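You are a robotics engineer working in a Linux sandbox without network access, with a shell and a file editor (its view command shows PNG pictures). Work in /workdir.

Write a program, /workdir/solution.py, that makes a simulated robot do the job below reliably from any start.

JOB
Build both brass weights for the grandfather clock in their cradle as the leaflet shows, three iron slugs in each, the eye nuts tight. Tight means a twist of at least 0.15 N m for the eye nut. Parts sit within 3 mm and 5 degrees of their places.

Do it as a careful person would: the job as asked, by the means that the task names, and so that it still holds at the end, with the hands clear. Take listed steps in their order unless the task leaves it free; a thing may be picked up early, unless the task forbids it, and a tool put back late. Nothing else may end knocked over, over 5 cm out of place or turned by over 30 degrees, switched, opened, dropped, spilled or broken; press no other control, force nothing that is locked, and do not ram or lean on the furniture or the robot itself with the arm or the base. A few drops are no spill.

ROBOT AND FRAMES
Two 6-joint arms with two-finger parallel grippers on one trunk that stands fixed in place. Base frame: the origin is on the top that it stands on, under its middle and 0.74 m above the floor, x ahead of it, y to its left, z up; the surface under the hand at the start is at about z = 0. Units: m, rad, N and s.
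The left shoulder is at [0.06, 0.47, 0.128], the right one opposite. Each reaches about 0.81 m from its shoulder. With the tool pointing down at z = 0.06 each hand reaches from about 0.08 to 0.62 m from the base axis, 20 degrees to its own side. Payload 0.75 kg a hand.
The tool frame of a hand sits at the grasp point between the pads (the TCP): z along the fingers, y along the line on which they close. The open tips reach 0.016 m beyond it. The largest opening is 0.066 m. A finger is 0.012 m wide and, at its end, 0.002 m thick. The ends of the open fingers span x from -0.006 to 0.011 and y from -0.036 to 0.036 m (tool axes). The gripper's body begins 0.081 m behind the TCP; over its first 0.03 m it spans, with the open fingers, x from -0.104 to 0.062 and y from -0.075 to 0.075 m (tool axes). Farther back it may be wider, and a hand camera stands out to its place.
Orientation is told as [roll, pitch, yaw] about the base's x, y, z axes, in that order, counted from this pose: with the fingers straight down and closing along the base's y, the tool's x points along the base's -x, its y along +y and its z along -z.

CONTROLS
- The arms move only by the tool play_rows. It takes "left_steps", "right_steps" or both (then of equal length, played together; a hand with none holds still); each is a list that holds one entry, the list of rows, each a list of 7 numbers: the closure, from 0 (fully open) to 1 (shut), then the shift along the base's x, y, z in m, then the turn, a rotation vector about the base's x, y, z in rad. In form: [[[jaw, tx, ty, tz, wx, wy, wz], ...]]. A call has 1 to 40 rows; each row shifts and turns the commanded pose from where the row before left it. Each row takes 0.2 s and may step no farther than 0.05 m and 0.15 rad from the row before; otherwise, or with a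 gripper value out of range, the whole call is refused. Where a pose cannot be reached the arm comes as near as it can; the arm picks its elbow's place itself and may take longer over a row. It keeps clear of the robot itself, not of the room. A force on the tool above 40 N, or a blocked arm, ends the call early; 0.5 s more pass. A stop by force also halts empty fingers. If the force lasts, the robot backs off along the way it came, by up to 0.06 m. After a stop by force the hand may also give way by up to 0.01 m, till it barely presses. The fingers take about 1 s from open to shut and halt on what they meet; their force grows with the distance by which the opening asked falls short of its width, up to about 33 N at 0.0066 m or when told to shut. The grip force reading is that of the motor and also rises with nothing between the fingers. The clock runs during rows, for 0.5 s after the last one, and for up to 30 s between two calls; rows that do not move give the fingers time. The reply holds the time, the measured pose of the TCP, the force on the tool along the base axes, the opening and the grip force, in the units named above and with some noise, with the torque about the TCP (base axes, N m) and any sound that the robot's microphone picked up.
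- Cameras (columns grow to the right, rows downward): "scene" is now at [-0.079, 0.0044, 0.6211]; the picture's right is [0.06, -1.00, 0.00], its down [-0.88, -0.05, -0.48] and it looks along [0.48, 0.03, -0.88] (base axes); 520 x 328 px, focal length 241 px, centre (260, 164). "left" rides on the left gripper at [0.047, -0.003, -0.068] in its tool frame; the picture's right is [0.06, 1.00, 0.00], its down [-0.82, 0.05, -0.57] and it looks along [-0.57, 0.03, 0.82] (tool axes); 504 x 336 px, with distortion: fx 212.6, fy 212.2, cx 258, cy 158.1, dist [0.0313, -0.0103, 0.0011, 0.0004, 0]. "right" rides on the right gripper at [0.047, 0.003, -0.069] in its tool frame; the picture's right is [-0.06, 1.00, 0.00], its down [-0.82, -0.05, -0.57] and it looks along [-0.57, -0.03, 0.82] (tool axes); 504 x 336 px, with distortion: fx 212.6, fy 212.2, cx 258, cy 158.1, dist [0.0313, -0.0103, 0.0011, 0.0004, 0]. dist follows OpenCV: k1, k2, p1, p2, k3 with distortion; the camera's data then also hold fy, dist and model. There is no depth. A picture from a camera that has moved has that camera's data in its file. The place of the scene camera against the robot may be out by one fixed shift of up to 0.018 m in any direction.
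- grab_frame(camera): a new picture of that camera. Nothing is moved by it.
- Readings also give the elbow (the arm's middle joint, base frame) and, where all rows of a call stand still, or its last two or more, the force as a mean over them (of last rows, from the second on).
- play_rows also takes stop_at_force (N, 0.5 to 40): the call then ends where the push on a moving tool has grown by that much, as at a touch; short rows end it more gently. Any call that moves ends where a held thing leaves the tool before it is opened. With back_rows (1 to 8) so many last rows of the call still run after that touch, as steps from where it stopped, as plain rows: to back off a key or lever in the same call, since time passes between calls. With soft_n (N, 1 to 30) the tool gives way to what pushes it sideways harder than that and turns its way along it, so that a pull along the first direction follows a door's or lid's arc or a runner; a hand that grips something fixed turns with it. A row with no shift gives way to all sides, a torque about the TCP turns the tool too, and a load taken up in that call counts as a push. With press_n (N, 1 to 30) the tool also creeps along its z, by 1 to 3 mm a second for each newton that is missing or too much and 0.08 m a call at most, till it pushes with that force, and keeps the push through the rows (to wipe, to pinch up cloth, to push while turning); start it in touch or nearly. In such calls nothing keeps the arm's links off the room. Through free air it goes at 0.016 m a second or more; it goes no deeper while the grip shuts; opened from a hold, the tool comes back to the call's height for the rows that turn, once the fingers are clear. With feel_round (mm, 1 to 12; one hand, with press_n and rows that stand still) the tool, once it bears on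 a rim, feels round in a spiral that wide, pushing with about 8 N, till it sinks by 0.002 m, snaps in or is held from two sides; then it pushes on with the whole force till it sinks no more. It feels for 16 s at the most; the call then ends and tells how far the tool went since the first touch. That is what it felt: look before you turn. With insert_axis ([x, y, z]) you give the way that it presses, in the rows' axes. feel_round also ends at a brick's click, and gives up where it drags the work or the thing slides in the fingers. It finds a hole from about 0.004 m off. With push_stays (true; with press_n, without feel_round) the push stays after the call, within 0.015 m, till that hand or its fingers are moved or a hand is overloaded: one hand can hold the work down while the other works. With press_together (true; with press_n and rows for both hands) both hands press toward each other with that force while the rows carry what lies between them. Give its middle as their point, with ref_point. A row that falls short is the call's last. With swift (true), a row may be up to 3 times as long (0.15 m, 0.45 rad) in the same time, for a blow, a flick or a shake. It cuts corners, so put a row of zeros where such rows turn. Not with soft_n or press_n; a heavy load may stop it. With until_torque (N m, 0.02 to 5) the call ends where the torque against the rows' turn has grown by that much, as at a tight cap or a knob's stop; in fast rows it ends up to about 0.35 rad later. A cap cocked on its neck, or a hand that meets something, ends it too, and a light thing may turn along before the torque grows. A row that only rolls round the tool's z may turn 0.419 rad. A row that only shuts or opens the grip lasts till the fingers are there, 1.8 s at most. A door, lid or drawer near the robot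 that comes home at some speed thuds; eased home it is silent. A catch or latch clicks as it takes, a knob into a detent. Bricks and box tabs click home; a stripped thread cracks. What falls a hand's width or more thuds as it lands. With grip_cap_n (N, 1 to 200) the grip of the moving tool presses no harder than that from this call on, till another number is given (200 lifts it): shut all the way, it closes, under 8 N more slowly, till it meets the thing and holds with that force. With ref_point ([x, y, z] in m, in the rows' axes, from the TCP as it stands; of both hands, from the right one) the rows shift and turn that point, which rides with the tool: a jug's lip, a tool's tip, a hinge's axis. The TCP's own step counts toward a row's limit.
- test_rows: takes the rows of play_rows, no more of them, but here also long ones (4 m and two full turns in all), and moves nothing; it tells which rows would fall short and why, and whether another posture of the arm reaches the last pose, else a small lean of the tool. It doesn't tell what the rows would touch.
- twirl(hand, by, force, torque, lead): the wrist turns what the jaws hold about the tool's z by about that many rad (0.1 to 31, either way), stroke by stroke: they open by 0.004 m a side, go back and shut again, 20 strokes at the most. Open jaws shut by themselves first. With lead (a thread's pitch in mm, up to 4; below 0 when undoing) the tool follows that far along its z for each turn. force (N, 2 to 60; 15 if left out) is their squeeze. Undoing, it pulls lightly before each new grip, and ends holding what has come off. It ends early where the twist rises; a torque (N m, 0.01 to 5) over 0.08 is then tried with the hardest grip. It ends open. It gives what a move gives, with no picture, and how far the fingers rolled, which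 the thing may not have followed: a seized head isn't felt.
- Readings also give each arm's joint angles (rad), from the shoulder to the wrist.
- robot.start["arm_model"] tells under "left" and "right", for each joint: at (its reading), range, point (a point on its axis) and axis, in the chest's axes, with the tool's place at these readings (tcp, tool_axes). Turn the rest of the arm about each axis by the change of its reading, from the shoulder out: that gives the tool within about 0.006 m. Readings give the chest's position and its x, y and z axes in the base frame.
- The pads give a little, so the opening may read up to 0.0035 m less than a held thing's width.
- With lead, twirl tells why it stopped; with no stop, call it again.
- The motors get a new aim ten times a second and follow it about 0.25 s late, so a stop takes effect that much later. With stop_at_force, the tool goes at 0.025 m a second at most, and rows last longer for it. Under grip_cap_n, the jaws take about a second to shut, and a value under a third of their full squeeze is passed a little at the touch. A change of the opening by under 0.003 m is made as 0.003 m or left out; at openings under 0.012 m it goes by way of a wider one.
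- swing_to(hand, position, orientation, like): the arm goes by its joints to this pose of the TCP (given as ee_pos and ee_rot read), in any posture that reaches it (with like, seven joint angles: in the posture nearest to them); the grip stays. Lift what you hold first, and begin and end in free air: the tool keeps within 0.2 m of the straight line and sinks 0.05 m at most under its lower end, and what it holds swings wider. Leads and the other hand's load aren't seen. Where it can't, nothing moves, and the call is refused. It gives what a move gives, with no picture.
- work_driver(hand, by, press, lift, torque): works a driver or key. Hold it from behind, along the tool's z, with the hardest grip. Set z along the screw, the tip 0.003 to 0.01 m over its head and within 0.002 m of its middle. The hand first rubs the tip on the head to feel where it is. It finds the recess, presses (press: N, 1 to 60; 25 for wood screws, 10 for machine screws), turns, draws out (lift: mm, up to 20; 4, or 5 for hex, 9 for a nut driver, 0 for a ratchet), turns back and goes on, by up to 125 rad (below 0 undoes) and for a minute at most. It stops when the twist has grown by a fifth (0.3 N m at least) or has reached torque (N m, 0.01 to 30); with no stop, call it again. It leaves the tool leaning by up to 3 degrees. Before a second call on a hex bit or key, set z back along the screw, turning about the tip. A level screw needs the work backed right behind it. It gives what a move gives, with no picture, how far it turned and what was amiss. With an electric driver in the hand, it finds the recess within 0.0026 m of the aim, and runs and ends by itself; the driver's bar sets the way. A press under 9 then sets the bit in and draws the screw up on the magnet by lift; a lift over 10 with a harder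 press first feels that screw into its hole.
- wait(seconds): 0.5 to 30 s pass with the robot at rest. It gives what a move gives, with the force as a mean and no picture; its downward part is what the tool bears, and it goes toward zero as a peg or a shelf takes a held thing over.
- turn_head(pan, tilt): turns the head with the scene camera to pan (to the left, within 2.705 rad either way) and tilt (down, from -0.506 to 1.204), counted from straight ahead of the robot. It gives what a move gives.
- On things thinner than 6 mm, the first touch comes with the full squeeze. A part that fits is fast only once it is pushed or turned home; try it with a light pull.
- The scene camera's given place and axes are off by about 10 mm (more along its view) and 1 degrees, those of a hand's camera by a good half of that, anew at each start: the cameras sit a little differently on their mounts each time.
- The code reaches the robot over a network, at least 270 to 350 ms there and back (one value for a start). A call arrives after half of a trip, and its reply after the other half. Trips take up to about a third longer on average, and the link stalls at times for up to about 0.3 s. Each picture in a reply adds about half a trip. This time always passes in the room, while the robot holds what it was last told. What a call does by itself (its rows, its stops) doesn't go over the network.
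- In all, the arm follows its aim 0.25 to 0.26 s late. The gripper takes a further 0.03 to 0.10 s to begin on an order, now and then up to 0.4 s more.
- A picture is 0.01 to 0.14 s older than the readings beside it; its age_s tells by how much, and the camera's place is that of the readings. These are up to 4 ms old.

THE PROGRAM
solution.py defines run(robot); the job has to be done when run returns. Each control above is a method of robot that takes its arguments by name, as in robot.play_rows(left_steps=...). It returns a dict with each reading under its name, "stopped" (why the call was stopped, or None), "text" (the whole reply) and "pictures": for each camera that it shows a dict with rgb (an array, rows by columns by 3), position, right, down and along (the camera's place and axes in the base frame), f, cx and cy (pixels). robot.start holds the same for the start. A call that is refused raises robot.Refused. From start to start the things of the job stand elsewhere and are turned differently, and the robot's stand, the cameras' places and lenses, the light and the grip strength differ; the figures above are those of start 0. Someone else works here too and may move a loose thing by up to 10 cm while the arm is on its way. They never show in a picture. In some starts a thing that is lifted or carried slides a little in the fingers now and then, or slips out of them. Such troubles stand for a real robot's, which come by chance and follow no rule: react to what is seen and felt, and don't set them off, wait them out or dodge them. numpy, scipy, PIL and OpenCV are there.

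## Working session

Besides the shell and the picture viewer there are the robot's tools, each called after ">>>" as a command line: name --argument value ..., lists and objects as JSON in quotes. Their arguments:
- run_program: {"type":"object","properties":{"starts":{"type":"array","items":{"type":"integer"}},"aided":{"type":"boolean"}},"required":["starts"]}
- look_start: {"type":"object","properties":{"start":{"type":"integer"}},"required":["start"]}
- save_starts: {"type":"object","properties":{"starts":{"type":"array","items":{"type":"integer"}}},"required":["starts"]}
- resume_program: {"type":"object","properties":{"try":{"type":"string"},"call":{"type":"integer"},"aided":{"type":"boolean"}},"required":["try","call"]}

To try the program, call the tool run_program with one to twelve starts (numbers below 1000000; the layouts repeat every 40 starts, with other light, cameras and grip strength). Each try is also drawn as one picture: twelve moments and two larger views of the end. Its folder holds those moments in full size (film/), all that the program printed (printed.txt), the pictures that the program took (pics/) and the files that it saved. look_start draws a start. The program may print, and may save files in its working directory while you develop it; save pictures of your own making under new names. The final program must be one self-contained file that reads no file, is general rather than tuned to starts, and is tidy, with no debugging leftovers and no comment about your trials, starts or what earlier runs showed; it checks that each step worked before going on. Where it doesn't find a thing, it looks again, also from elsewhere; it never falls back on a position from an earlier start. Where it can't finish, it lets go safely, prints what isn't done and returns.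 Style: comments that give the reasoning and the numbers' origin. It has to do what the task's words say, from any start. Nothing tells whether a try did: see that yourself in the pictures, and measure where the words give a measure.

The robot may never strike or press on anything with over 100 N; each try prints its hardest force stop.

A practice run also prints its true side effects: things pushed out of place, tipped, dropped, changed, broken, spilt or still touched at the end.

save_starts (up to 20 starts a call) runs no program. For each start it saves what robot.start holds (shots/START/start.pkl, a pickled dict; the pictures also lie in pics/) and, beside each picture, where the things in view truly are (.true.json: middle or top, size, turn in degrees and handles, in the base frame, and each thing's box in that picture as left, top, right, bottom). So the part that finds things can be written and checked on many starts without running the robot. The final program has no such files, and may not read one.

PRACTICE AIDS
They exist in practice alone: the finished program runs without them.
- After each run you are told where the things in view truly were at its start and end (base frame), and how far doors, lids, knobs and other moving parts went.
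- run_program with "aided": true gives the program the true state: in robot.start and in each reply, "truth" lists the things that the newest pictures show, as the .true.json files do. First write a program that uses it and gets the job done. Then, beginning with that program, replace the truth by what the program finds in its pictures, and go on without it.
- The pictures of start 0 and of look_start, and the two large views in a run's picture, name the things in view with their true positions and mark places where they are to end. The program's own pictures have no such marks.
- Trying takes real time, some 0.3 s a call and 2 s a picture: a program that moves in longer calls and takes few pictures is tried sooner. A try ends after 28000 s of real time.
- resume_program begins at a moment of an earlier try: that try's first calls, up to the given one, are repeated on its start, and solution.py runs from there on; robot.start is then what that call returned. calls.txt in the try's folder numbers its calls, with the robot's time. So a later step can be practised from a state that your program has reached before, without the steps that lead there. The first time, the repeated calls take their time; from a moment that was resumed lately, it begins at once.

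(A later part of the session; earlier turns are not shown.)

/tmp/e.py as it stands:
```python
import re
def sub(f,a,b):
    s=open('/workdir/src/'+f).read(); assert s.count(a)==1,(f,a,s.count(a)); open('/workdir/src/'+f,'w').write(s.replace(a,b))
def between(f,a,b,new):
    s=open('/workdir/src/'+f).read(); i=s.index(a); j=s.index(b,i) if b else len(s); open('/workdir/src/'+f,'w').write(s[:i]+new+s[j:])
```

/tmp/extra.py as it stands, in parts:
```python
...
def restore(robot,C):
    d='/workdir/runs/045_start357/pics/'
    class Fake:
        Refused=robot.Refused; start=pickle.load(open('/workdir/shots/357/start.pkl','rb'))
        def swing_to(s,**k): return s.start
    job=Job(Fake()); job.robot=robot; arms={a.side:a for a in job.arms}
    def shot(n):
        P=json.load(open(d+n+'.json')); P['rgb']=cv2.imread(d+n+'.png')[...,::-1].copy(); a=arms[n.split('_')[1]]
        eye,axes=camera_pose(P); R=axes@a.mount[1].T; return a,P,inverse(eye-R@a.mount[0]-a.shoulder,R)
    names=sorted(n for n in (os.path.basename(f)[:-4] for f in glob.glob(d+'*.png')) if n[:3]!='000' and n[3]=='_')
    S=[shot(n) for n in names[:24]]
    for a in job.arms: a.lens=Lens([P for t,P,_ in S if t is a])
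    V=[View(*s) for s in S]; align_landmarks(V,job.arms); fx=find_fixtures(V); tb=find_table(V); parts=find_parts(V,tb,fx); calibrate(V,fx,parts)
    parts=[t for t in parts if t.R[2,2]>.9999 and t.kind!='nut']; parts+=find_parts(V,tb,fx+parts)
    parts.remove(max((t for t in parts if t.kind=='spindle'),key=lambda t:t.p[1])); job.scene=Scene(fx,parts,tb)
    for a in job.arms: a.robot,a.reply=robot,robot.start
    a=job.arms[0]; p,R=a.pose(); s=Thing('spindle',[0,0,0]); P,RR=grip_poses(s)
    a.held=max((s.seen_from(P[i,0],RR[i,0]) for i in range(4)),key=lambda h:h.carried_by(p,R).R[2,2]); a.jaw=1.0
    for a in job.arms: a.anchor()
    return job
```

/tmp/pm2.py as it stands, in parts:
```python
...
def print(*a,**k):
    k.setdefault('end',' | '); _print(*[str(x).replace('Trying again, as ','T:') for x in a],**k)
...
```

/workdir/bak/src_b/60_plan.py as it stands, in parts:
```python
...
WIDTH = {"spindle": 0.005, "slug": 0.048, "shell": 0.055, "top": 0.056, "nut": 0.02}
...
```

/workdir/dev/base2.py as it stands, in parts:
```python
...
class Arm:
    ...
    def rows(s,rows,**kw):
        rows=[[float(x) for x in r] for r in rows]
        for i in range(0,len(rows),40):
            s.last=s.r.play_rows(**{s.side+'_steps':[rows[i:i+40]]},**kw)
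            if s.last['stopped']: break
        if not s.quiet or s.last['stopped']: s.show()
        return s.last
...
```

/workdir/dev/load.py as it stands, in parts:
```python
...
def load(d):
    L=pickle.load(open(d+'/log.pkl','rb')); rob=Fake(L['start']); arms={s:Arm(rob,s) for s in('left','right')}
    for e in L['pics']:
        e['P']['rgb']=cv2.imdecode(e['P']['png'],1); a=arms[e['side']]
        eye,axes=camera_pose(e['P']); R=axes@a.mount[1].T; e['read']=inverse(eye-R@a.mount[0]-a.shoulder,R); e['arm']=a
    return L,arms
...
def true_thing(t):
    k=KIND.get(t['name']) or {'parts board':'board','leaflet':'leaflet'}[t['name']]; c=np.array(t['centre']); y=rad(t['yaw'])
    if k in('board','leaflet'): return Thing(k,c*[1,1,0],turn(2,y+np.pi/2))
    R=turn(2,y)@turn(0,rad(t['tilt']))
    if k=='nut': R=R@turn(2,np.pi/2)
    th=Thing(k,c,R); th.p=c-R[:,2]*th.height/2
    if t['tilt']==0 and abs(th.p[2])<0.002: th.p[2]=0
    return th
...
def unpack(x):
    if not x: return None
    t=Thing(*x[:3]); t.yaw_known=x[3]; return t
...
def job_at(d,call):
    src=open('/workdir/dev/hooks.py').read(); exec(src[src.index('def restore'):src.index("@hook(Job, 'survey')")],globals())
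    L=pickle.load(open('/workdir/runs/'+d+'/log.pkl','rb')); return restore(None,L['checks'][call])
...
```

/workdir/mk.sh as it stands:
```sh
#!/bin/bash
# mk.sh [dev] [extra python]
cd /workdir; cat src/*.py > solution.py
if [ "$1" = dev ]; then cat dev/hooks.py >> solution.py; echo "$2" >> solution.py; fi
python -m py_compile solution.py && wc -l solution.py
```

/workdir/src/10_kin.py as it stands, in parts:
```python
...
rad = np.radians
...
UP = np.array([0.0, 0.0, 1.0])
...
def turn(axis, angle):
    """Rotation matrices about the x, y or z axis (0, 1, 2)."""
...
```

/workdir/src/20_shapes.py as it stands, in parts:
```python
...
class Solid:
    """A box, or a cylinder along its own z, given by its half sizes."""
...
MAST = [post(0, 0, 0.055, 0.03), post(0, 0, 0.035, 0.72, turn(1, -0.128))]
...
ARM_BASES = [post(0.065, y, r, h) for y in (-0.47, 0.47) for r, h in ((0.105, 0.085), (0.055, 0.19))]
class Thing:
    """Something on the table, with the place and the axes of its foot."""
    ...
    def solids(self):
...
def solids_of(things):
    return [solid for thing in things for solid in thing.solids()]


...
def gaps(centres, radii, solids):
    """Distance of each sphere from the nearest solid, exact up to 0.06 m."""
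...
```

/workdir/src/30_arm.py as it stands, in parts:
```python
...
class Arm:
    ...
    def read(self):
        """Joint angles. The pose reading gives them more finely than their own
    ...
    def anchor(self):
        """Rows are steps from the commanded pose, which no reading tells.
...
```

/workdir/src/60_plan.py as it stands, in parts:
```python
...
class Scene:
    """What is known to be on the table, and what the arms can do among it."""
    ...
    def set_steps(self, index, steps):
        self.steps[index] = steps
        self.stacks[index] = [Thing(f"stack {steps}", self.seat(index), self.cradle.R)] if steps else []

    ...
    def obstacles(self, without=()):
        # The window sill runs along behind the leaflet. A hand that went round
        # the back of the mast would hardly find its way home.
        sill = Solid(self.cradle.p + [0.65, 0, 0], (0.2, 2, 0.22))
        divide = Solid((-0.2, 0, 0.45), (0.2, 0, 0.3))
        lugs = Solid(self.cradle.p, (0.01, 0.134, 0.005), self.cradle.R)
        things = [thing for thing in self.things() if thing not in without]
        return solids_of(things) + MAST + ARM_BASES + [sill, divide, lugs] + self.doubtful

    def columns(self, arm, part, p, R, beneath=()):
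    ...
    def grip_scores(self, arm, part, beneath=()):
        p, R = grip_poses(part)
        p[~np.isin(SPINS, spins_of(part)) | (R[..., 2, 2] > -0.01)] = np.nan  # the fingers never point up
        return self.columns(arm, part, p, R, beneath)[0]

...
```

View /workdir/pics/dbg.png

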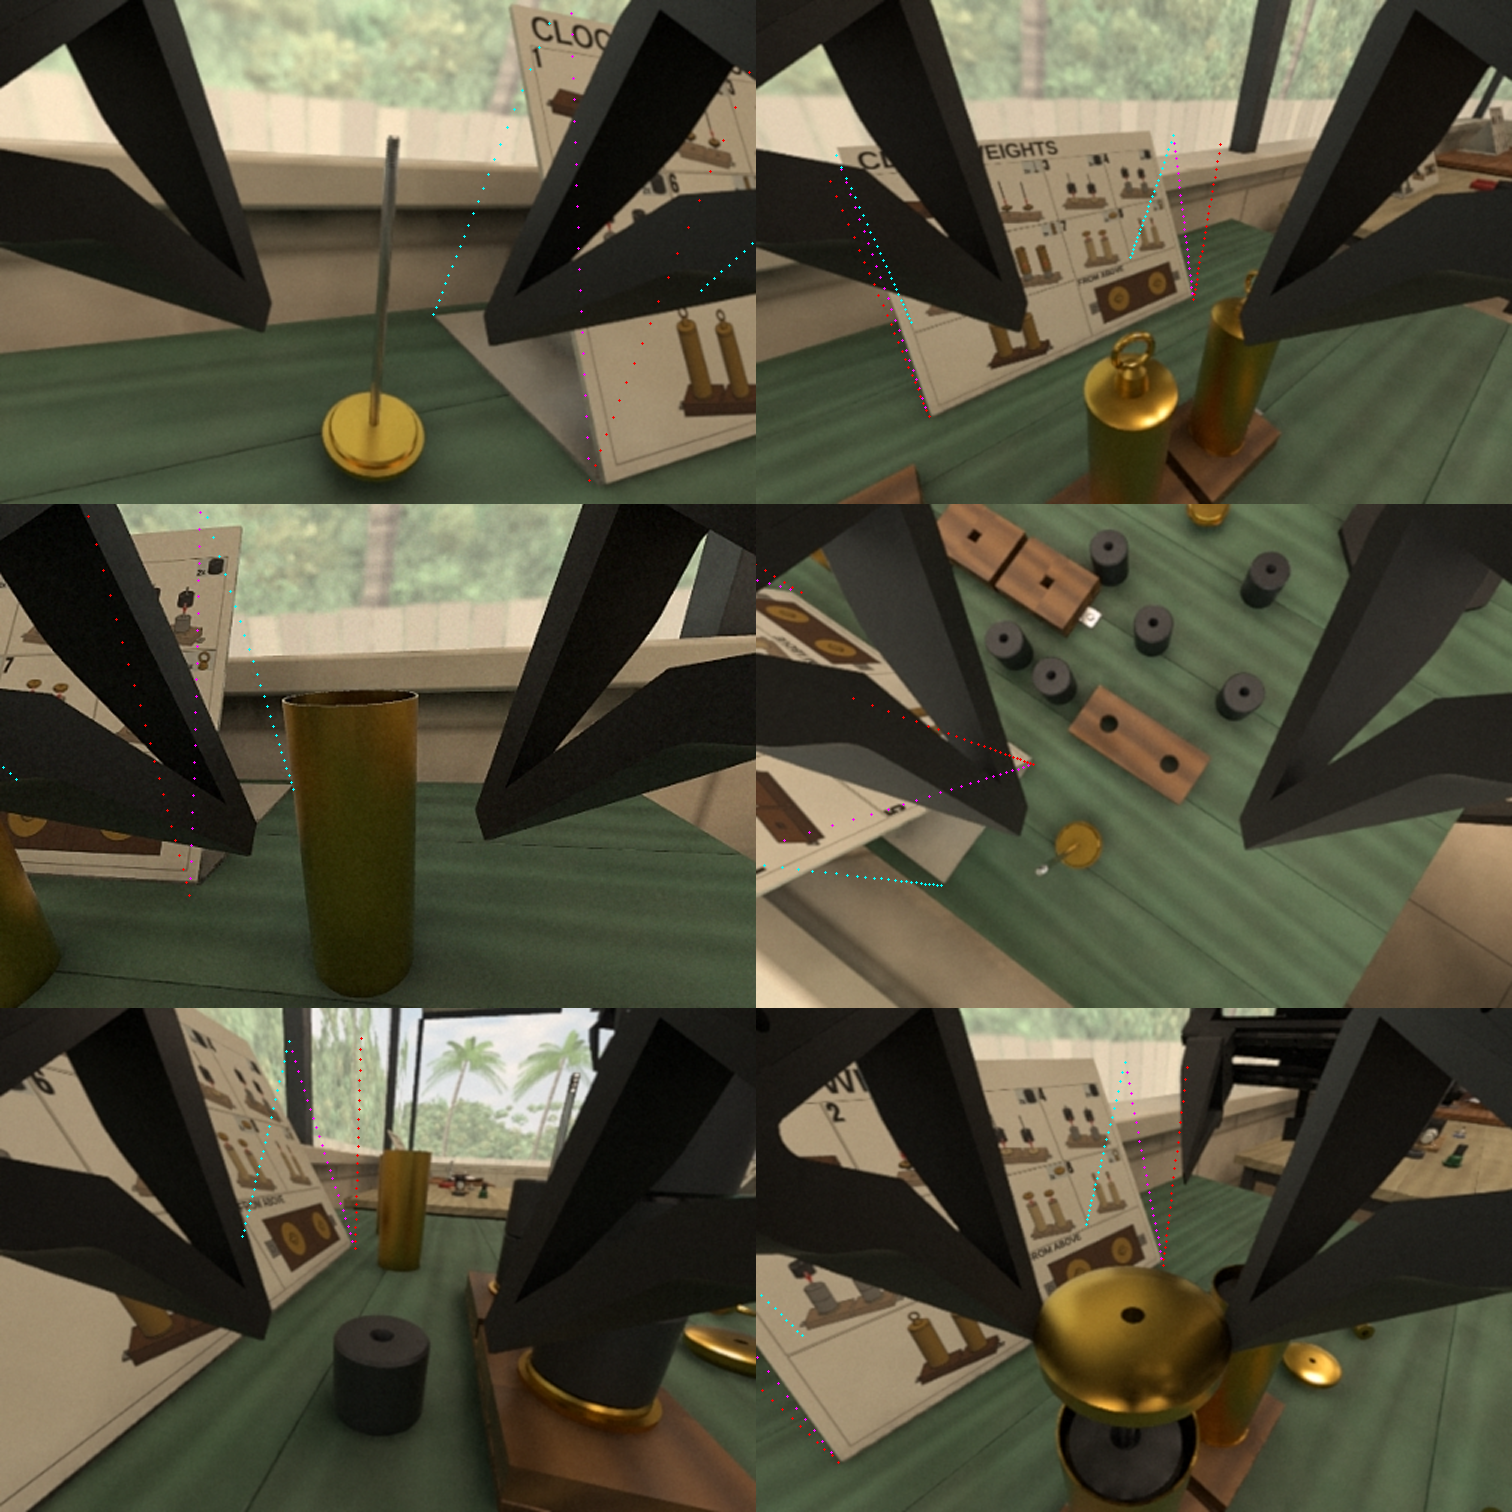

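```bash
cd /workdir; python - <<'E'
exec(open('/tmp/e.py').read())
sub('60_plan.py','''        things = [thing for thing in self.things() if thing not in without]
        return solids_of(things) + MAST + ARM_BASES + [sill, divide, lugs] + self.doubtful
''','''        # The leaflet's face leans back by 30 degrees from its front edge; 25 leave a margin.
        leaflet = self.fixtures[2]
        lean = leaflet.R @ turn(1, rad(25))
        face = Solid(leaflet.p - 0.0965 * leaflet.R[:, 0] + lean @ [0.06, 0, 0.15], (0.06, 0.21, 0.15), lean)
        prop = Solid(leaflet.p + leaflet.R @ [0.06, 0, 0.13], (0.04, 0.21, 0.135), leaflet.R)
        things = [thing for thing in self.things() if thing not in (leaflet, *without)]
        return solids_of(things) + MAST + ARM_BASES + [sill, divide, lugs, face, prop] + self.doubtful
''')
E
cat > /tmp/le.py <<'E'
exec(open('dev/load.py').read())
for d in sorted(glob.glob('runs/03[5-9]*')):
    try: L=pickle.load(open(d+'/log.pkl','rb')); C=L['checks'][min(L['checks'])]
    except Exception: continue
    T=[t for e in L['pics'] for t in e['truth'] or [] if t['name']=='leaflet']
    if not T: continue
    t=true_thing(T[0]); e=unpack(C['fix'][2]); c=unpack(C['fix'][0]).p; off=c-np.r_[np.round((c[0]-.03)/.05)*.05+.03,np.round((c[1]-.03)/.05)*.05+.03,0]
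    ends=lambda l:l.p+np.array([[-.0965,-.21,0],[-.0965,.21,0]])@l.R.T
    print(d[5:],T[0]['size'],np.round((ends(e)-off-ends(t))[:,0]*1000),end=' | ')
E
OMP_NUM_THREADS=1 python /tmp/le.py; echo
cat > dev/reachmap.py <<'E'
exec(open('dev/load.py').read())
job=job_at('043_start263',54); S=job.scene
new=Scene.obstacles
def old(s,without=()): return new(s,without)+s.fixtures[2].solids()
def chart(kind,step,cx,cy,gap,obst):
    Scene.obstacles=obst
    sc=Scene([Thing('cradle',[cx,cy,0]),Thing('board',[cx+.11,cy+.28,0]),Thing('leaflet',[cx+gap,cy,0])],[],S.table)
    for i in (0,1): sc.set_steps(i,step+(i==0))
    sc.sparing=True; rows=[]
    for x in np.arange(cx+.18,cx-.17,-.025):
        r=''
        for y in np.arange(cy+.25,cy-.26,-.025):
            t=Thing(kind,[x,y,0]); sc.loose=[t]
            if gaps(t.p[None]+.005*UP,np.array([WIDTH[kind]/2 if kind!='spindle' else .028]),solids_of(sc.fixtures))[0]<0: r+='#'; continue
            s=max(sc.grip_scores(a,t).max() for a in job.arms); r+='.' if s>.15 else 'o' if s>0.02 else 'X'
        rows.append(r)
    return rows
if __name__=='__main__':
  for kind,step in [(k,int(s)) for k,s in (a.split(':') for a in sys.argv[1:])]:
    A=[chart(kind,step,*c,o) for c in ((.38,-.02,.26),(.28,-.02,.29)) for o in (old,new)]
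    print(kind,'(block, lean) x 2 cradle places'); print('\n'.join('   '.join(r) for r in zip(*A)),flush=True)
E
(OMP_NUM_THREADS=1 python dev/reachmap.py top:5 > /tmp/r0.txt 2>&1) & OMP_NUM_THREADS=1 python dev/reachmap.py slug:3 shell:4 > /tmp/r1.txt 2>&1; wait; cat /tmp/r0.txt /tmp/r1.txt
```

```text
035_start107 [0.42, 0.193, 0.265] [3. 3.] | 035_start119 [0.42, 0.193, 0.265] [1. 8.] | 035_start128 [0.42, 0.193, 0.265] [-2. -2.] | 035_start129 [0.42, 0.193, 0.265] [11. -4.] | 035_start59 [0.42, 0.193, 0.265] [ 7. -8.] | 035_start60 [0.42, 0.193, 0.265] [ 0. -7.] | 035_start74 [0.42, 0.193, 0.265] [-1. -1.] | 035_start77 [0.42, 0.193, 0.265] [8. 1.] | 036_start44 [0.42, 0.193, 0.265] [-2. -2.] | 036_start46 [0.42, 0.193, 0.265] [-3. -3.] | 036_start52 [0.42, 0.193, 0.265] [2. 2.] | 036_start54 [0.42, 0.193, 0.265] [-6. -6.] | 036_start55 [0.42, 0.193, 0.265] [5. 5.] | 036_start56 [0.42, 0.193, 0.265] [4. 4.] | 036_start61 [0.42, 0.193, 0.265] [ 6. -1.] | 036_start62 [0.42, 0.193, 0.265] [ 7. -1.] | 036_start63 [0.42, 0.193, 0.265] [-8.  6.] | 036_start64 [0.42, 0.193, 0.265] [ 6. -1.] | 036_start65 [0.42, 0.193, 0.265] [ 6. -9.] | 036_start66 [0.42, 0.193, 0.265] [-9. -1.] | 039_start44 [0.42, 0.193, 0.265] [-3. -3.] | 039_start65 [0.42, 0.193, 0.265] [ 6. -9.] | 039_start66 [0.42, 0.193, 0.265] [-9. -1.] | 039_start70 [0.42, 0.193, 0.265] [-11.   3.] | 039_start71 [0.42, 0.193, 0.265] [-4.  3.] | 039_start75 [0.42, 0.193, 0.265] [-4. -4.] | 039_start78 [0.42, 0.193, 0.265] [-7. -7.] | 
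top (block, lean) x 2 cradle places
X###################X   X###################.   X###################.   .###################.
####################X   ####################.   ####XXXXXXXXXXXXXXX..   ####.................
####XXXXXXXXXXXXXXXX.   ####.................   ####.................   ####.................
####o.oXXXXXXXo......   ####.................   ####.................   ####.................
####..XXXXXXXXX......   ####....XXXo.........   ####...XX.X.XX.......   ####.................
####.###########.....   ####.###########.....   ####.###########.....   ####.###########.....
.....###########.....   .....###########.....   .....###########.....   .....###########.....
.....###########.....   .....###########.....   .....###########.....   .....###########.....
.....###########.....   .....###########.....   .....###########.....   .....###########.....
.....###########.....   .....###########.....   .....###########.....   .....###########.....
.....................   .....................   .....................   .....................
.....................   .....................   .....................   .....................
.....................   .....................   .....................   .....................
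.....................   .....................   .....................   .....................
slug (block, lean) x 2 cradle places
o###################.   o###################.   o###################.   .###################.
####################.   ####################.   ####....XXXXXX.......   ####.................
####XXXXXXXXXXXXXXXX.   ####.................   ####.................   ####.................
####..oXXXXXXXX......   ####.................   ####.................   ####.................
####...XXXXXXX.......   ####...oXXXXo........   ####........oo.......   ####.................
###..###########.....   ###..###########.....   ###..###########.....   ###..###########.....
.....###########.....   .....###########.....   .....###########.....   .....###########.....
.....###########.....   .....###########.....   .....###########.....   .....###########.....
.....###########.....   .....###########.....   .....###########.....   .....###########.....
.....###########.....   .....###########.....   .....###########.....   .....###########.....
.....................   .....................   .....................   .....................
.....................   .....................   .....................   .....................
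.....................   .....................   .....................   .....................
.....................   .....................   .....................   .....................
shell (block, lean) x 2 cradle places
X###################X   .###################.   .###################.   .###################.
####################X   ####################.   ####XXXXXXXXXXXXXXXX.   ####.................
####XXXXXXXXXXXXXXXX.   ####.................   ####.................   ####.................
####.................   ####.................   ####.................   ####.................
####....o...X........   ####.................   ####.................   ####.................
###..###########.....   ###..###########.....   ###..###########.....   ###..###########.....
.....###########.....   .....###########.....   .....###########.....   .....###########.....
.....###########.....   .....###########.....   .....###########.....   .....###########.....
.....###########.....   .....###########.....   .....###########.....   .....###########.....
.....###########.....   .....###########.....   .....###########.....   .....###########.....
.....................   .....................   .....................   .....................
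.....................   .....................   .....................   .....................
.....................   .....................   .....................   .....................
.....................   .....................   .....................   .....................
```

>>> save_starts --starts '[432]'

```text
shots/432: start.pkl, pics/000_scene.true.json, pics/000_right.true.json, pics/000_left.true.json
```

```bash
cd /workdir; (OMP_NUM_THREADS=1 timeout 560 python dev/pmock.py $(seq 0 2 39) 2>&1 | cut -c1-200 > /tmp/pm0.txt) & (OMP_NUM_THREADS=1 timeout 560 python dev/pmock.py $(seq 1 2 39) 2>&1 | cut -c1-200 > /tmp/pm1.txt); wait; cat /tmp/pm0.txt /tmp/pm1.txt | grep "^L"; tail -2 runs/048_start432/calls.txt
python - <<'E'
s=open('/tmp/extra.py').read().replace('045_start357','048_start432').replace('shots/357','shots/432')
i=s.index("    parts=[t for t in parts if t.R")
s=s[:i]+'''    job.scene=Scene(fx,[],tb); job.scene.set_steps(0,6); job.scene.set_steps(1,5); job.last_seen=np.array([.45,-.18,0])
    for a in job.arms: a.robot,a.reply=robot,robot.start
    for a in job.arms: a.anchor()
    return job
'''
open('/tmp/extra2.py','w').write(s)
E
./mk.sh dev "$(cat /tmp/extra2.py)"
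```

```text
L 0 d nut@0;r nut@0;tilt 0;tilt 0; -> [7, 7]  clock 1014 cpu 12 noway 0 worst -0.0431
L 2 r slu@0;tilt 0;tilt 0; -> [7, 7]  clock 1015 cpu 11 noway 0 worst -0.0505
L 4 r slu@0;tilt 8;tilt 0; -> [7, 7]  clock 997 cpu 10 noway 0 worst 0.0125
L 6 tilt 0;tilt 6; -> [7, 7]  clock 984 cpu 10 noway 0 worst -0.0323
L 8 r slu@0;T:the spindle needs another grip. | d nut@5;r nut@5;tilt 0;tilt 6; -> [7, 7]  clock 1058 cpu 24 noway 0 worst -0.0335
L 10 d nut@0;r nut@0;tilt 0;tilt 6; -> [7, 7]  clock 988 cpu 11 noway 0 worst -0.0399
L 12 r nut@0;T:the spindle needs another grip. | tilt 0;tilt 0; -> [7, 7]  clock 1021 cpu 11 noway 0 worst -0.0367
L 14 tilt 0;tilt 6; -> [7, 7]  clock 953 cpu 8 noway 0 worst -0.0402
L 16 d nut@0;r nut@0;tilt 4;tilt 0; -> [7, 7]  clock 1028 cpu 11 noway 0 worst -0.0262
L 20 d nut@0;r nut@0;tilt 0;tilt 0; -> [7, 7]  clock 1001 cpu 12 noway 0 worst -0.0196
L 22 r slu@0;tilt 8;tilt 0; -> [7, 7]  clock 979 cpu 10 noway 0 worst -0.0114
L 24 tilt 0;tilt 0; -> [7, 7]  clock 1000 cpu 10 noway 0 worst -0.0357
L 26 tilt 4;tilt 0; -> [7, 7]  clock 954 cpu 10 noway 0 worst -0.0195
L 28 d nut@0;r nut@0;tilt 0;r nut@6;tilt 6; -> [7, 7]  clock 1063 cpu 13 noway 0 worst -0.0376
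L 30 r nut@0;tilt 0;r nut@6;tilt 0; -> [7, 7]  clock 1037 cpu 18 noway 1 worst -0.0467
L 32 d nut@0;r nut@0;d nut@0;r nut@0;tilt 0;tilt 6; -> [7, 7]  clock 1032 cpu 12 noway 0 worst -0.0338
L 34 r slu@2;r slu@3;tilt 0;tilt 2; -> [7, 7]  clock 1001 cpu 15 noway 0 worst -0.0253
L 36 d nut@0;r nut@0;r slu@3;tilt 0;tilt 2; -> [7, 7]  clock 1021 cpu 11 noway 0 worst -0.0421
L 38 r top@0;T:the spindle needs another grip. | tilt 0;tilt 6; -> [7, 7]  clock 1080 cpu 11 noway 0 worst -0.0376
L 1 tilt 0;tilt 6; -> [7, 7]  clock 979 cpu 10 noway 0 worst -0.0263
L 3 tilt 0;r nut@6;tilt 0; -> [7, 7]  clock 1022 cpu 13 noway 0 worst -0.0395
L 5 r slu@2;r slu@3;tilt 0;tilt 2; -> [7, 7]  clock 1008 cpu 10 noway 0 worst -0.0285
L 7 d nut@0;r nut@0;r slu@2;r slu@3;tilt 0;tilt 2; -> [7, 7]  clock 1080 cpu 12 noway 0 worst -0.0163
L 9 r spi@0;r slu@2;r slu@3;tilt 0;r nut@6;tilt 0; -> [7, 7]  clock 1135 cpu 16 noway 0 worst -0.0381
L 11 d nut@0;r nut@0;T:the spindle needs another grip. | tilt 0;tilt 0; -> [7, 7]  clock 1051 cpu 12 noway 0 worst -0.0547
L 13 r slu@2;r slu@3;d nut@6;r nut@6;tilt nan;tilt 0; -> [7, 7]  clock 1082 cpu 34 noway 0 worst -0.0337
L 15 tilt 0;r nut@6;tilt 6; -> [7, 7]  clock 998 cpu 9 noway 0 worst -0.0267
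L 17 d nut@0;r nut@0;tilt 0;r nut@6;tilt 0; -> [7, 7]  clock 1032 cpu 30 noway 2 worst -0.0412
L 19 d nut@0;r nut@0;tilt 0;tilt 6; -> [7, 7]  clock 978 cpu 16 noway 1 worst -0.031
L 21 tilt 0;tilt 0; -> [7, 7]  clock 966 cpu 10 noway 0 worst -0.0255
L 23 tilt 8;tilt 0; -> [7, 7]  clock 956 cpu 10 noway 0 worst -0.0056
L 25 d nut@0;r nut@0;r nut@0;tilt 0;tilt 6; -> [7, 7]  clock 1028 cpu 11 noway 0 worst -0.0245
L 27 r she@0;tilt 0;r nut@6;tilt 6; -> [7, 7]  clock 1051 cpu 11 noway 0 worst -0.0224
L 29 tilt 0;tilt 6; -> [7, 7]  clock 944 cpu 9 noway 0 worst -0.0376
L 31 r she@4;tilt 0;tilt 0; -> [7, 7]  clock 1026 cpu 10 noway 0 worst -0.0478
L 33 r slu@0;tilt 0;r nut@6;tilt 6; -> [7, 7]  clock 1028 cpu 11 noway 0 worst -0.0079
L 35 d nut@0;r nut@0;r she@4;tilt 4;r nut@6;tilt 0; -> [7, 7]  clock 1070 cpu 12 noway 0 worst -0.0252
L 37 tilt 4;tilt 0; -> [7, 7]  clock 948 cpu 10 noway 0 worst 0.0056
L 39 T:the spindle needs another grip. | r slu@3;tilt 0;r nut@6;tilt 12; -> [7, 7]  clock 1067 cpu 10 noway 0 worst -0.0099
795 2005.6 s grab_frame
796 2009.6 s play_rows
2343 solution.py
```

```bash
cd /workdir && ls && ls runs | tail -5 && wc -l solution.py src/*.py && cat /tmp/extra2.py && cat mk.sh
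```

```text
__pycache__
bak
dev
mk.sh
pics
runs
shots
solution.py
src
start0
tools_truth.py
048_start408
048_start414
048_start421
048_start432
048_start439
  2343 solution.py
   122 src/10_kin.py
   196 src/20_shapes.py
   271 src/30_arm.py
   180 src/40_view.py
   395 src/50_find.py
   340 src/60_plan.py
   685 src/70_job.py
  4532 total
RESUME=('043_start263',54)
import json,glob,os
def restore(robot,C):
    d='/workdir/runs/048_start432/pics/'
    class Fake:
        Refused=robot.Refused; start=pickle.load(open('/workdir/shots/432/start.pkl','rb'))
        def swing_to(s,**k): return s.start
    job=Job(Fake()); job.robot=robot; arms={a.side:a for a in job.arms}
    def shot(n):
        P=json.load(open(d+n+'.json')); P['rgb']=cv2.imread(d+n+'.png')[...,::-1].copy(); a=arms[n.split('_')[1]]
        eye,axes=camera_pose(P); R=axes@a.mount[1].T; return a,P,inverse(eye-R@a.mount[0]-a.shoulder,R)
    names=sorted(n for n in (os.path.basename(f)[:-4] for f in glob.glob(d+'*.png')) if n[:3]!='000' and n[3]=='_')
    S=[shot(n) for n in names[:24]]
    for a in job.arms: a.lens=Lens([P for t,P,_ in S if t is a])
    V=[View(*s) for s in S]; align_landmarks(V,job.arms); fx=find_fixtures(V); tb=find_table(V); parts=find_parts(V,tb,fx); calibrate(V,fx,parts)
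    job.scene=Scene(fx,[],tb); job.scene.set_steps(0,6); job.scene.set_steps(1,5); job.last_seen=np.array([.45,-.18,0])
    for a in job.arms: a.robot,a.reply=robot,robot.start
    for a in job.arms: a.anchor()
    return job
#!/bin/bash
# mk.sh [dev] [extra python]
cd /workdir; cat src/*.py > solution.py
if [ "$1" = dev ]; then cat dev/hooks.py >> solution.py; echo "$2" >> solution.py; fi
python -m py_compile solution.py && wc -l solution.py
```

>>> resume_program --try "048_start432" --call 796 --aided false

```text
start 432: the program ran to its end; ended at 2718 s after 371 calls; force stops 0; side effects: none; picture: runs/050_start432/film.png
truly, at the start (base frame, m): weight spindle middle [0.173, 0.159, 0.087], turned 45.0 degrees; iron slug middle [0.142, 0.278, 0.021], turned 177.0 degrees; iron slug middle [0.309, 0.048, 0.021], turned -151.0 degrees; iron slug middle [0.219, 0.052, 0.021], turned -39.0 degrees; brass shell middle [0.48, -0.093, 0.069], turned -12.0 degrees; brass top middle [0.184, -0.276, 0.008], turned 49.0 degrees; weight spindle middle [0.473, 0.043, 0.087], turned 21.0 degrees; iron slug middle [0.187, 0.365, 0.021], turned -90.0 degrees; iron slug middle [0.462, 0.486, 0.021], turned -60.0 degrees; iron slug middle [0.307, 0.189, 0.021], turned 52.0 degrees; brass shell middle [0.325, -0.288, 0.069], turned 31.0 degrees; brass top middle [0.456, -0.178, 0.008], turned -76.0 degrees; eye nut middle [0.679, -0.317, 0.006], turned 98.0 degrees; eye nut middle [0.324, -0.123, 0.006], turned -164.0 degrees; parts board middle [0.49, 0.26, 0.009], turned -90.0 degrees; leaflet middle [0.639, 0.007, 0.133], turned -90.0 degrees
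truly, at the end (base frame, m): weight spindle middle [0.38, -0.08, 0.097], turned 86.0 degrees; brass shell middle [0.38, -0.08, 0.098], turned 4.0 degrees; brass top middle [0.38, -0.08, 0.168], turned -95.0 degrees; weight spindle middle [0.38, 0.04, 0.097], turned -93.0 degrees; brass shell middle [0.381, 0.04, 0.098], turned 124.0 degrees; brass top middle [0.38, 0.039, 0.168], turned -106.0 degrees; eye nut middle [0.38, 0.04, 0.197], turned 39.0 degrees; eye nut middle [0.38, -0.08, 0.197], turned 177.0 degrees; parts board middle [0.49, 0.26, 0.009], turned -90.0 degrees
Nut 1 took 0.46 N m.
Nut 2 took 0.47 N m.
Weight 1: done.
Weight 2: done.
clock 2718.0 calls 371 cpu 58
```

View /workdir/runs/050_start432/film.png

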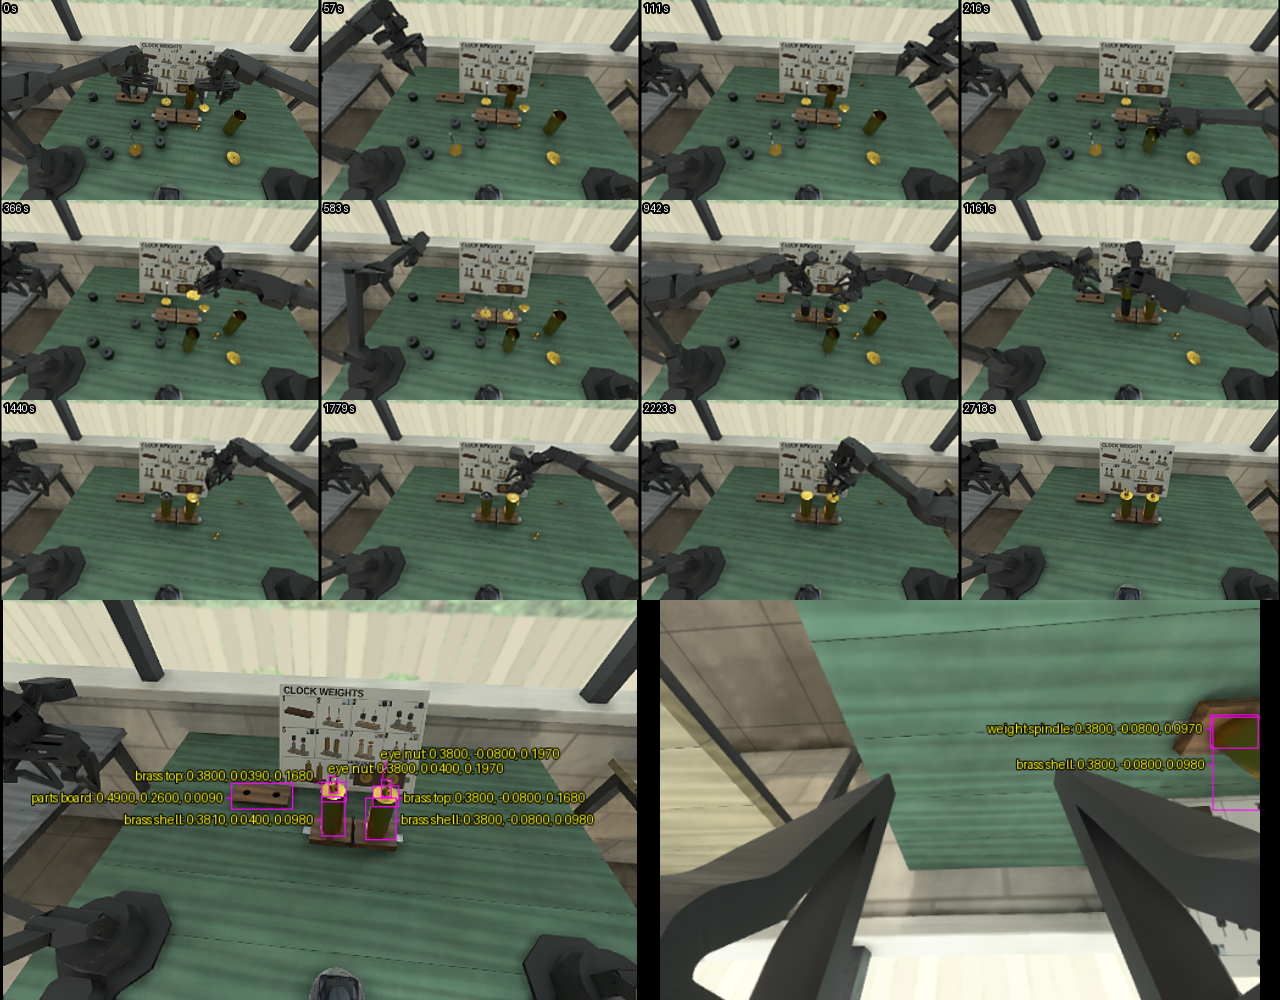

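```bash
cd /workdir && ./mk.sh && awk 'length>120' solution.py | wc -l && grep -n -i -E "pickle|open\(|imwrite|RESUME|debug|trial|start [0-9]" solution.py | head; cp solution.py bak/solution_l.py; rm -rf bak/src_l; cp -r src bak/src_l
```

```text
2189 solution.py
0
```

>>> run_program --starts '[441,443,450,456,462]' --aided false

```text
start 441: the program ran to its end; ended at 1805 s after 973 calls; force stops 0; side effects: none; picture: runs/051_start441/film.png
truly, at the start (base frame, m): weight spindle middle [0.113, 0.282, 0.087], turned -173.0 degrees; iron slug middle [0.26, 0.359, 0.021], turned 173.0 degrees; iron slug middle [0.548, 0.296, 0.021], turned 95.0 degrees; iron slug middle [0.293, 0.22, 0.021], turned 61.0 degrees; brass shell middle [0.131, -0.276, 0.069], turned 102.0 degrees; brass top middle [0.217, -0.16, 0.008], turned 166.0 degrees; weight spindle middle [0.451, -0.149, 0.087], turned -50.0 degrees; iron slug middle [0.249, 0.068, 0.021], turned 176.0 degrees; iron slug middle [0.196, 0.169, 0.021], turned 31.0 degrees; iron slug middle [0.439, 0.031, 0.021], turned 26.0 degrees; brass shell middle [0.528, -0.335, 0.069], turned 134.0 degrees; brass top middle [0.237, -0.377, 0.008], turned 104.0 degrees; eye nut middle [0.364, -0.284, 0.006], turned 112.0 degrees; eye nut middle [0.129, -0.177, 0.006], turned 19.0 degrees; parts board middle [0.44, 0.21, 0.009], turned -90.0 degrees; leaflet middle [0.619, -0.057, 0.133], turned -90.0 degrees
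truly, at the end (base frame, m): brass shell middle [0.331, -0.01, 0.098], turned -59.0 degrees; brass top middle [0.33, -0.13, 0.168], turned 160.0 degrees; weight spindle middle [0.33, -0.13, 0.097], turned -4.0 degrees; brass shell middle [0.33, -0.13, 0.098], turned 108.0 degrees; brass top middle [0.33, -0.01, 0.168], turned -113.0 degrees; eye nut middle [0.33, -0.13, 0.197], turned 153.0 degrees; eye nut middle [0.33, -0.01, 0.197], turned 38.0 degrees; parts board middle [0.44, 0.21, 0.009], turned -90.0 degrees
Trying again, as the left arm was stopped: stopped in row 8 (left hand): the held thing left the tool; the commanded pose is now the measured one.
Trying again, as the left arm was stopped: stopped in row 4 (left hand): the held thing left the tool; the commanded pose is now the measured one.
Trying again, as the right arm was stopped: stopped in row 4 (right hand): the held thing left the tool; the commanded pose is now the measured one.
Nut 1 took 0.53 N m.
Nut 2 took 0.60 N m.
Weight 1: done.
Weight 2: done.

start 443: the program ran to its end; ended at 1787 s after 919 calls; force stops 0; side effects: none; picture: runs/051_start443/film.png
truly, at the start (base frame, m): weight spindle middle [0.309, 0.103, 0.087], turned 8.0 degrees; iron slug middle [-0.122, 0.244, 0.021], turned 85.0 degrees; iron slug middle [0.126, 0.226, 0.021], turned -82.0 degrees; iron slug middle [0.13, 0.329, 0.021], turned -17.0 degrees; brass shell middle [-0.066, -0.146, 0.069], turned 156.0 degrees; brass top middle [0.101, -0.26, 0.008], turned -44.0 degrees; weight spindle middle [0.43, 0.322, 0.087], turned 160.0 degrees; iron slug middle [0.32, 0.47, 0.021], turned -6.0 degrees; iron slug middle [0.309, -0.015, 0.021], turned -49.0 degrees; iron slug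 middle [0.049, 0.12, 0.021], turned -5.0 degrees; brass shell middle [0.09, -0.068, 0.069], turned -178.0 degrees; brass top middle [0.264, -0.139, 0.008], turned 33.0 degrees; eye nut middle [0.012, -0.201, 0.006], turned 77.0 degrees; eye nut middle [0.191, -0.335, 0.006], turned -76.0 degrees; parts board middle [0.29, 0.31, 0.009], turned -90.0 degrees; leaflet middle [0.47, -0.068, 0.133], turned -87.0 degrees
truly, at the end (base frame, m): brass shell middle [0.18, 0.09, 0.098], turned -141.0 degrees; brass top middle [0.18, 0.09, 0.168], turned -159.0 degrees; weight spindle middle [0.18, 0.09, 0.097], turned 176.0 degrees; brass shell middle [0.18, -0.03, 0.098], turned 170.0 degrees; brass top middle [0.18, -0.03, 0.168], turned 40.0 degrees; eye nut middle [0.18, -0.03, 0.197], turned -166.0 degrees; eye nut middle [0.18, 0.09, 0.197], turned -103.0 degrees; parts board middle [0.29, 0.31, 0.009], turned -90.0 degrees
Trying again, as the spindle has slipped in the fingers.
Nut 1 took 0.47 N m.
Nut 2 took 0.47 N m.
Weight 1: done.
Weight 2: done.

start 450: the program ran to its end; ended at 2048 s after 1026 calls; force stops 0; side effects: none; picture: runs/051_start450/film.png
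truly, at the start (base frame, m): weight spindle middle [0.572, 0.21, 0.087], turned -130.0 degrees; iron slug middle [0.332, 0.19, 0.021], turned -43.0 degrees; iron slug middle [0.207, 0.136, 0.021], turned -157.0 degrees; iron slug middle [0.028, 0.2, 0.021], turned 26.0 degrees; brass shell middle [0.418, -0.116, 0.069], turned 126.0 degrees; brass top middle [0.266, -0.284, 0.008], turned 137.0 degrees; weight spindle middle [0.446, 0.035, 0.087], turned 160.0 degrees; iron slug middle [0.294, 0.395, 0.021], turned 34.0 degrees; iron slug middle [0.151, 0.001, 0.021], turned 47.0 degrees; iron slug middle [0.15, 0.298, 0.021], turned -158.0 degrees; brass shell middle [0.451, -0.442, 0.069], turned -38.0 degrees; brass top middle [0.118, -0.219, 0.008], turned 39.0 degrees; eye nut middle [0.223, -0.199, 0.006], turned -94.0 degrees; eye nut middle [0.267, -0.135, 0.006], turned 157.0 degrees; parts board middle [0.44, 0.21, 0.009], turned -90.0 degrees; leaflet middle [0.612, -0.175, 0.133], turned -92.0 degrees
truly, at the end (base frame, m): weight spindle middle [0.33, -0.13, 0.097], turned 177.0 degrees; brass shell middle [0.33, -0.01, 0.098], turned 22.0 degrees; brass top middle [0.33, -0.13, 0.168], turned 122.0 degrees; weight spindle middle [0.33, -0.01, 0.097], turned -94.0 degrees; brass shell middle [0.33, -0.13, 0.098], turned -3.0 degrees; brass top middle [0.331, -0.01, 0.168], turned 136.0 degrees; eye nut middle [0.33, -0.01, 0.197], turned 46.0 degrees; eye nut middle [0.33, -0.13, 0.197], turned -9.0 degrees; parts board middle [0.44, 0.21, 0.009], turned -90.0 degrees
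Trying again, as the spindle has slipped in the fingers.
Trying again, as the spindle has slipped in the fingers.
Trying again, as the spindle stuck 12 mm above its place.
Trying again, as the spindle has slipped in the fingers.
Nut 1 took 0.53 N m.
Nut 2 took 0.59 N m.
Weight 1: done.
Weight 2: done.

start 456: the program ran to its end; ended at 2026 s after 1006 calls; force stops 0; side effects: none; picture: runs/051_start456/film.png
truly, at the start (base frame, m): weight spindle middle [0.516, 0.468, 0.087], turned 78.0 degrees; iron slug middle [0.139, 0.298, 0.021], turned 163.0 degrees; iron slug middle [0.252, 0.213, 0.021], turned 101.0 degrees; iron slug middle [0.345, 0.419, 0.021], turned 168.0 degrees; brass shell middle [0.401, -0.149, 0.069], turned -29.0 degrees; brass top middle [0.048, -0.129, 0.008], turned 12.0 degrees; weight spindle middle [0.247, 0.327, 0.087], turned -127.0 degrees; iron slug middle [0.202, 0.418, 0.021], turned 110.0 degrees; iron slug middle [0.429, 0.158, 0.021], turned 137.0 degrees; iron slug middle [0.438, 0.077, 0.021], turned -162.0 degrees; brass shell middle [0.135, -0.037, 0.069], turned -109.0 degrees; brass top middle [0.261, -0.205, 0.008], turned -14.0 degrees; eye nut middle [0.421, -0.046, 0.006], turned 113.0 degrees; eye nut middle [0.254, -0.274, 0.006], turned 98.0 degrees; parts board middle [0.44, 0.36, 0.009], turned -90.0 degrees
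truly, at the end (base frame, m): weight spindle middle [0.33, 0.02, 0.097], turned 176.0 degrees; brass shell middle [0.33, 0.02, 0.098], turned -145.0 degrees; brass top middle [0.33, 0.139, 0.168], turned 168.0 degrees; weight spindle middle [0.33, 0.14, 0.097], turned -4.0 degrees; brass shell middle [0.33, 0.14, 0.098], turned -84.0 degrees; brass top middle [0.33, 0.02, 0.168], turned 122.0 degrees; eye nut middle [0.33, 0.14, 0.197], turned 62.0 degrees; eye nut middle [0.33, 0.02, 0.197], turned 175.0 degrees; parts board middle [0.44, 0.36, 0.009], turned -90.0 degrees
Trying again, as a slug is not where it was.
Trying again, as the shell stuck 130 mm above its place.
Trying again, as the left arm was stopped: stopped in row 8 (left hand): the held thing left the tool; the commanded pose is now the measured one.
Nut 1 took 0.42 N m.
Trying again, as no nut can be reached.
Nut 2 took 0.35 N m.
Weight 1: done.
Weight 2: done.

start 462: the program ran to its end; ended at 1641 s after 873 calls; force stops 0; side effects: none; picture: runs/051_start462/film.png
truly, at the start (base frame, m): weight spindle middle [0.498, 0.137, 0.087], turned 39.0 degrees; iron slug middle [0.326, 0.463, 0.021], turned 164.0 degrees; iron slug middle [0.228, 0.018, 0.021], turned 27.0 degrees; iron slug middle [0.247, 0.158, 0.021], turned -48.0 degrees; brass shell middle [0.222, -0.147, 0.069], turned 125.0 degrees; brass top middle [0.359, -0.418, 0.008], turned 20.0 degrees; weight spindle middle [0.493, 0.488, 0.087], turned 139.0 degrees; iron slug middle [0.272, 0.235, 0.021], turned -177.0 degrees; iron slug middle [0.392, 0.294, 0.021], turned -54.0 degrees; iron slug middle [0.47, 0.05, 0.021], turned 99.0 degrees; brass shell middle [0.445, -0.299, 0.069],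 turned 53.0 degrees; brass top middle [0.246, -0.33, 0.008], turned -90.0 degrees; eye nut middle [0.344, -0.274, 0.006], turned -24.0 degrees; eye nut middle [0.327, -0.155, 0.006], turned 118.0 degrees; parts board middle [0.49, 0.31, 0.009], turned -90.0 degrees; leaflet middle [0.662, 0.028, 0.133], turned -93.0 degrees
truly, at the end (base frame, m): weight spindle middle [0.38, -0.03, 0.097], turned -3.0 degrees; brass shell middle [0.38, 0.09, 0.098], turned 174.0 degrees; brass top middle [0.38, -0.03, 0.168], turned -74.0 degrees; weight spindle middle [0.38, 0.09, 0.097], turned -94.0 degrees; brass shell middle [0.38, -0.03, 0.098], turned -2.0 degrees; brass top middle [0.38, 0.09, 0.168], turned 30.0 degrees; eye nut middle [0.38, 0.09, 0.197], turned 76.0 degrees; eye nut middle [0.38, -0.03, 0.197], turned 159.0 degrees; parts board middle [0.49, 0.31, 0.009], turned -90.0 degrees
Nut 1 took 0.50 N m.
Nut 2 took 0.56 N m.
Weight 1: done.
Weight 2: done.
```

```bash
cd /workdir && cmp solution.py bak/solution_l.py && echo same && ls runs | tail -6 && for s in 441 443 450 456 462; do echo == $s; cat runs/051_start$s/printed.txt | cut -c1-160; ls runs/051_start$s; done
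```

```text
same
050_start432
051_start441
051_start443
051_start450
051_start456
051_start462
== 441
Trying again, as the left arm was stopped: stopped in row 8 (left hand): the held thing left the tool; the commanded pose is now the measured one.
Trying again, as the left arm was stopped: stopped in row 4 (left hand): the held thing left the tool; the commanded pose is now the measured one.
Trying again, as the right arm was stopped: stopped in row 4 (right hand): the held thing left the tool; the commanded pose is now the measured one.
Nut 1 took 0.53 N m.
Nut 2 took 0.60 N m.
Weight 1: done.
Weight 2: done.
calls.txt
film
film.png
pics
printed.txt
solution.py
== 443
Trying again, as the spindle has slipped in the fingers.
Nut 1 took 0.47 N m.
Nut 2 took 0.47 N m.
Weight 1: done.
Weight 2: done.
calls.txt
film
film.png
pics
printed.txt
solution.py
== 450
Trying again, as the spindle has slipped in the fingers.
Trying again, as the spindle has slipped in the fingers.
Trying again, as the spindle stuck 12 mm above its place.
Trying again, as the spindle has slipped in the fingers.
Nut 1 took 0.53 N m.
Nut 2 took 0.59 N m.
Weight 1: done.
Weight 2: done.
calls.txt
film
film.png
pics
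printed.txt
solution.py
== 456
Trying again, as a slug is not where it was.
Trying again, as the shell stuck 130 mm above its place.
Trying again, as the left arm was stopped: stopped in row 8 (left hand): the held thing left the tool; the commanded pose is now the measured one.
Nut 1 took 0.42 N m.
Trying again, as no nut can be reached.
Nut 2 took 0.35 N m.
Weight 1: done.
Weight 2: done.
calls.txt
film
film.png
pics
printed.txt
solution.py
== 462
Nut 1 took 0.50 N m.
Nut 2 took 0.56 N m.
Weight 1: done.
Weight 2: done.
calls.txt
film
film.png
pics
printed.txt
solution.py
```

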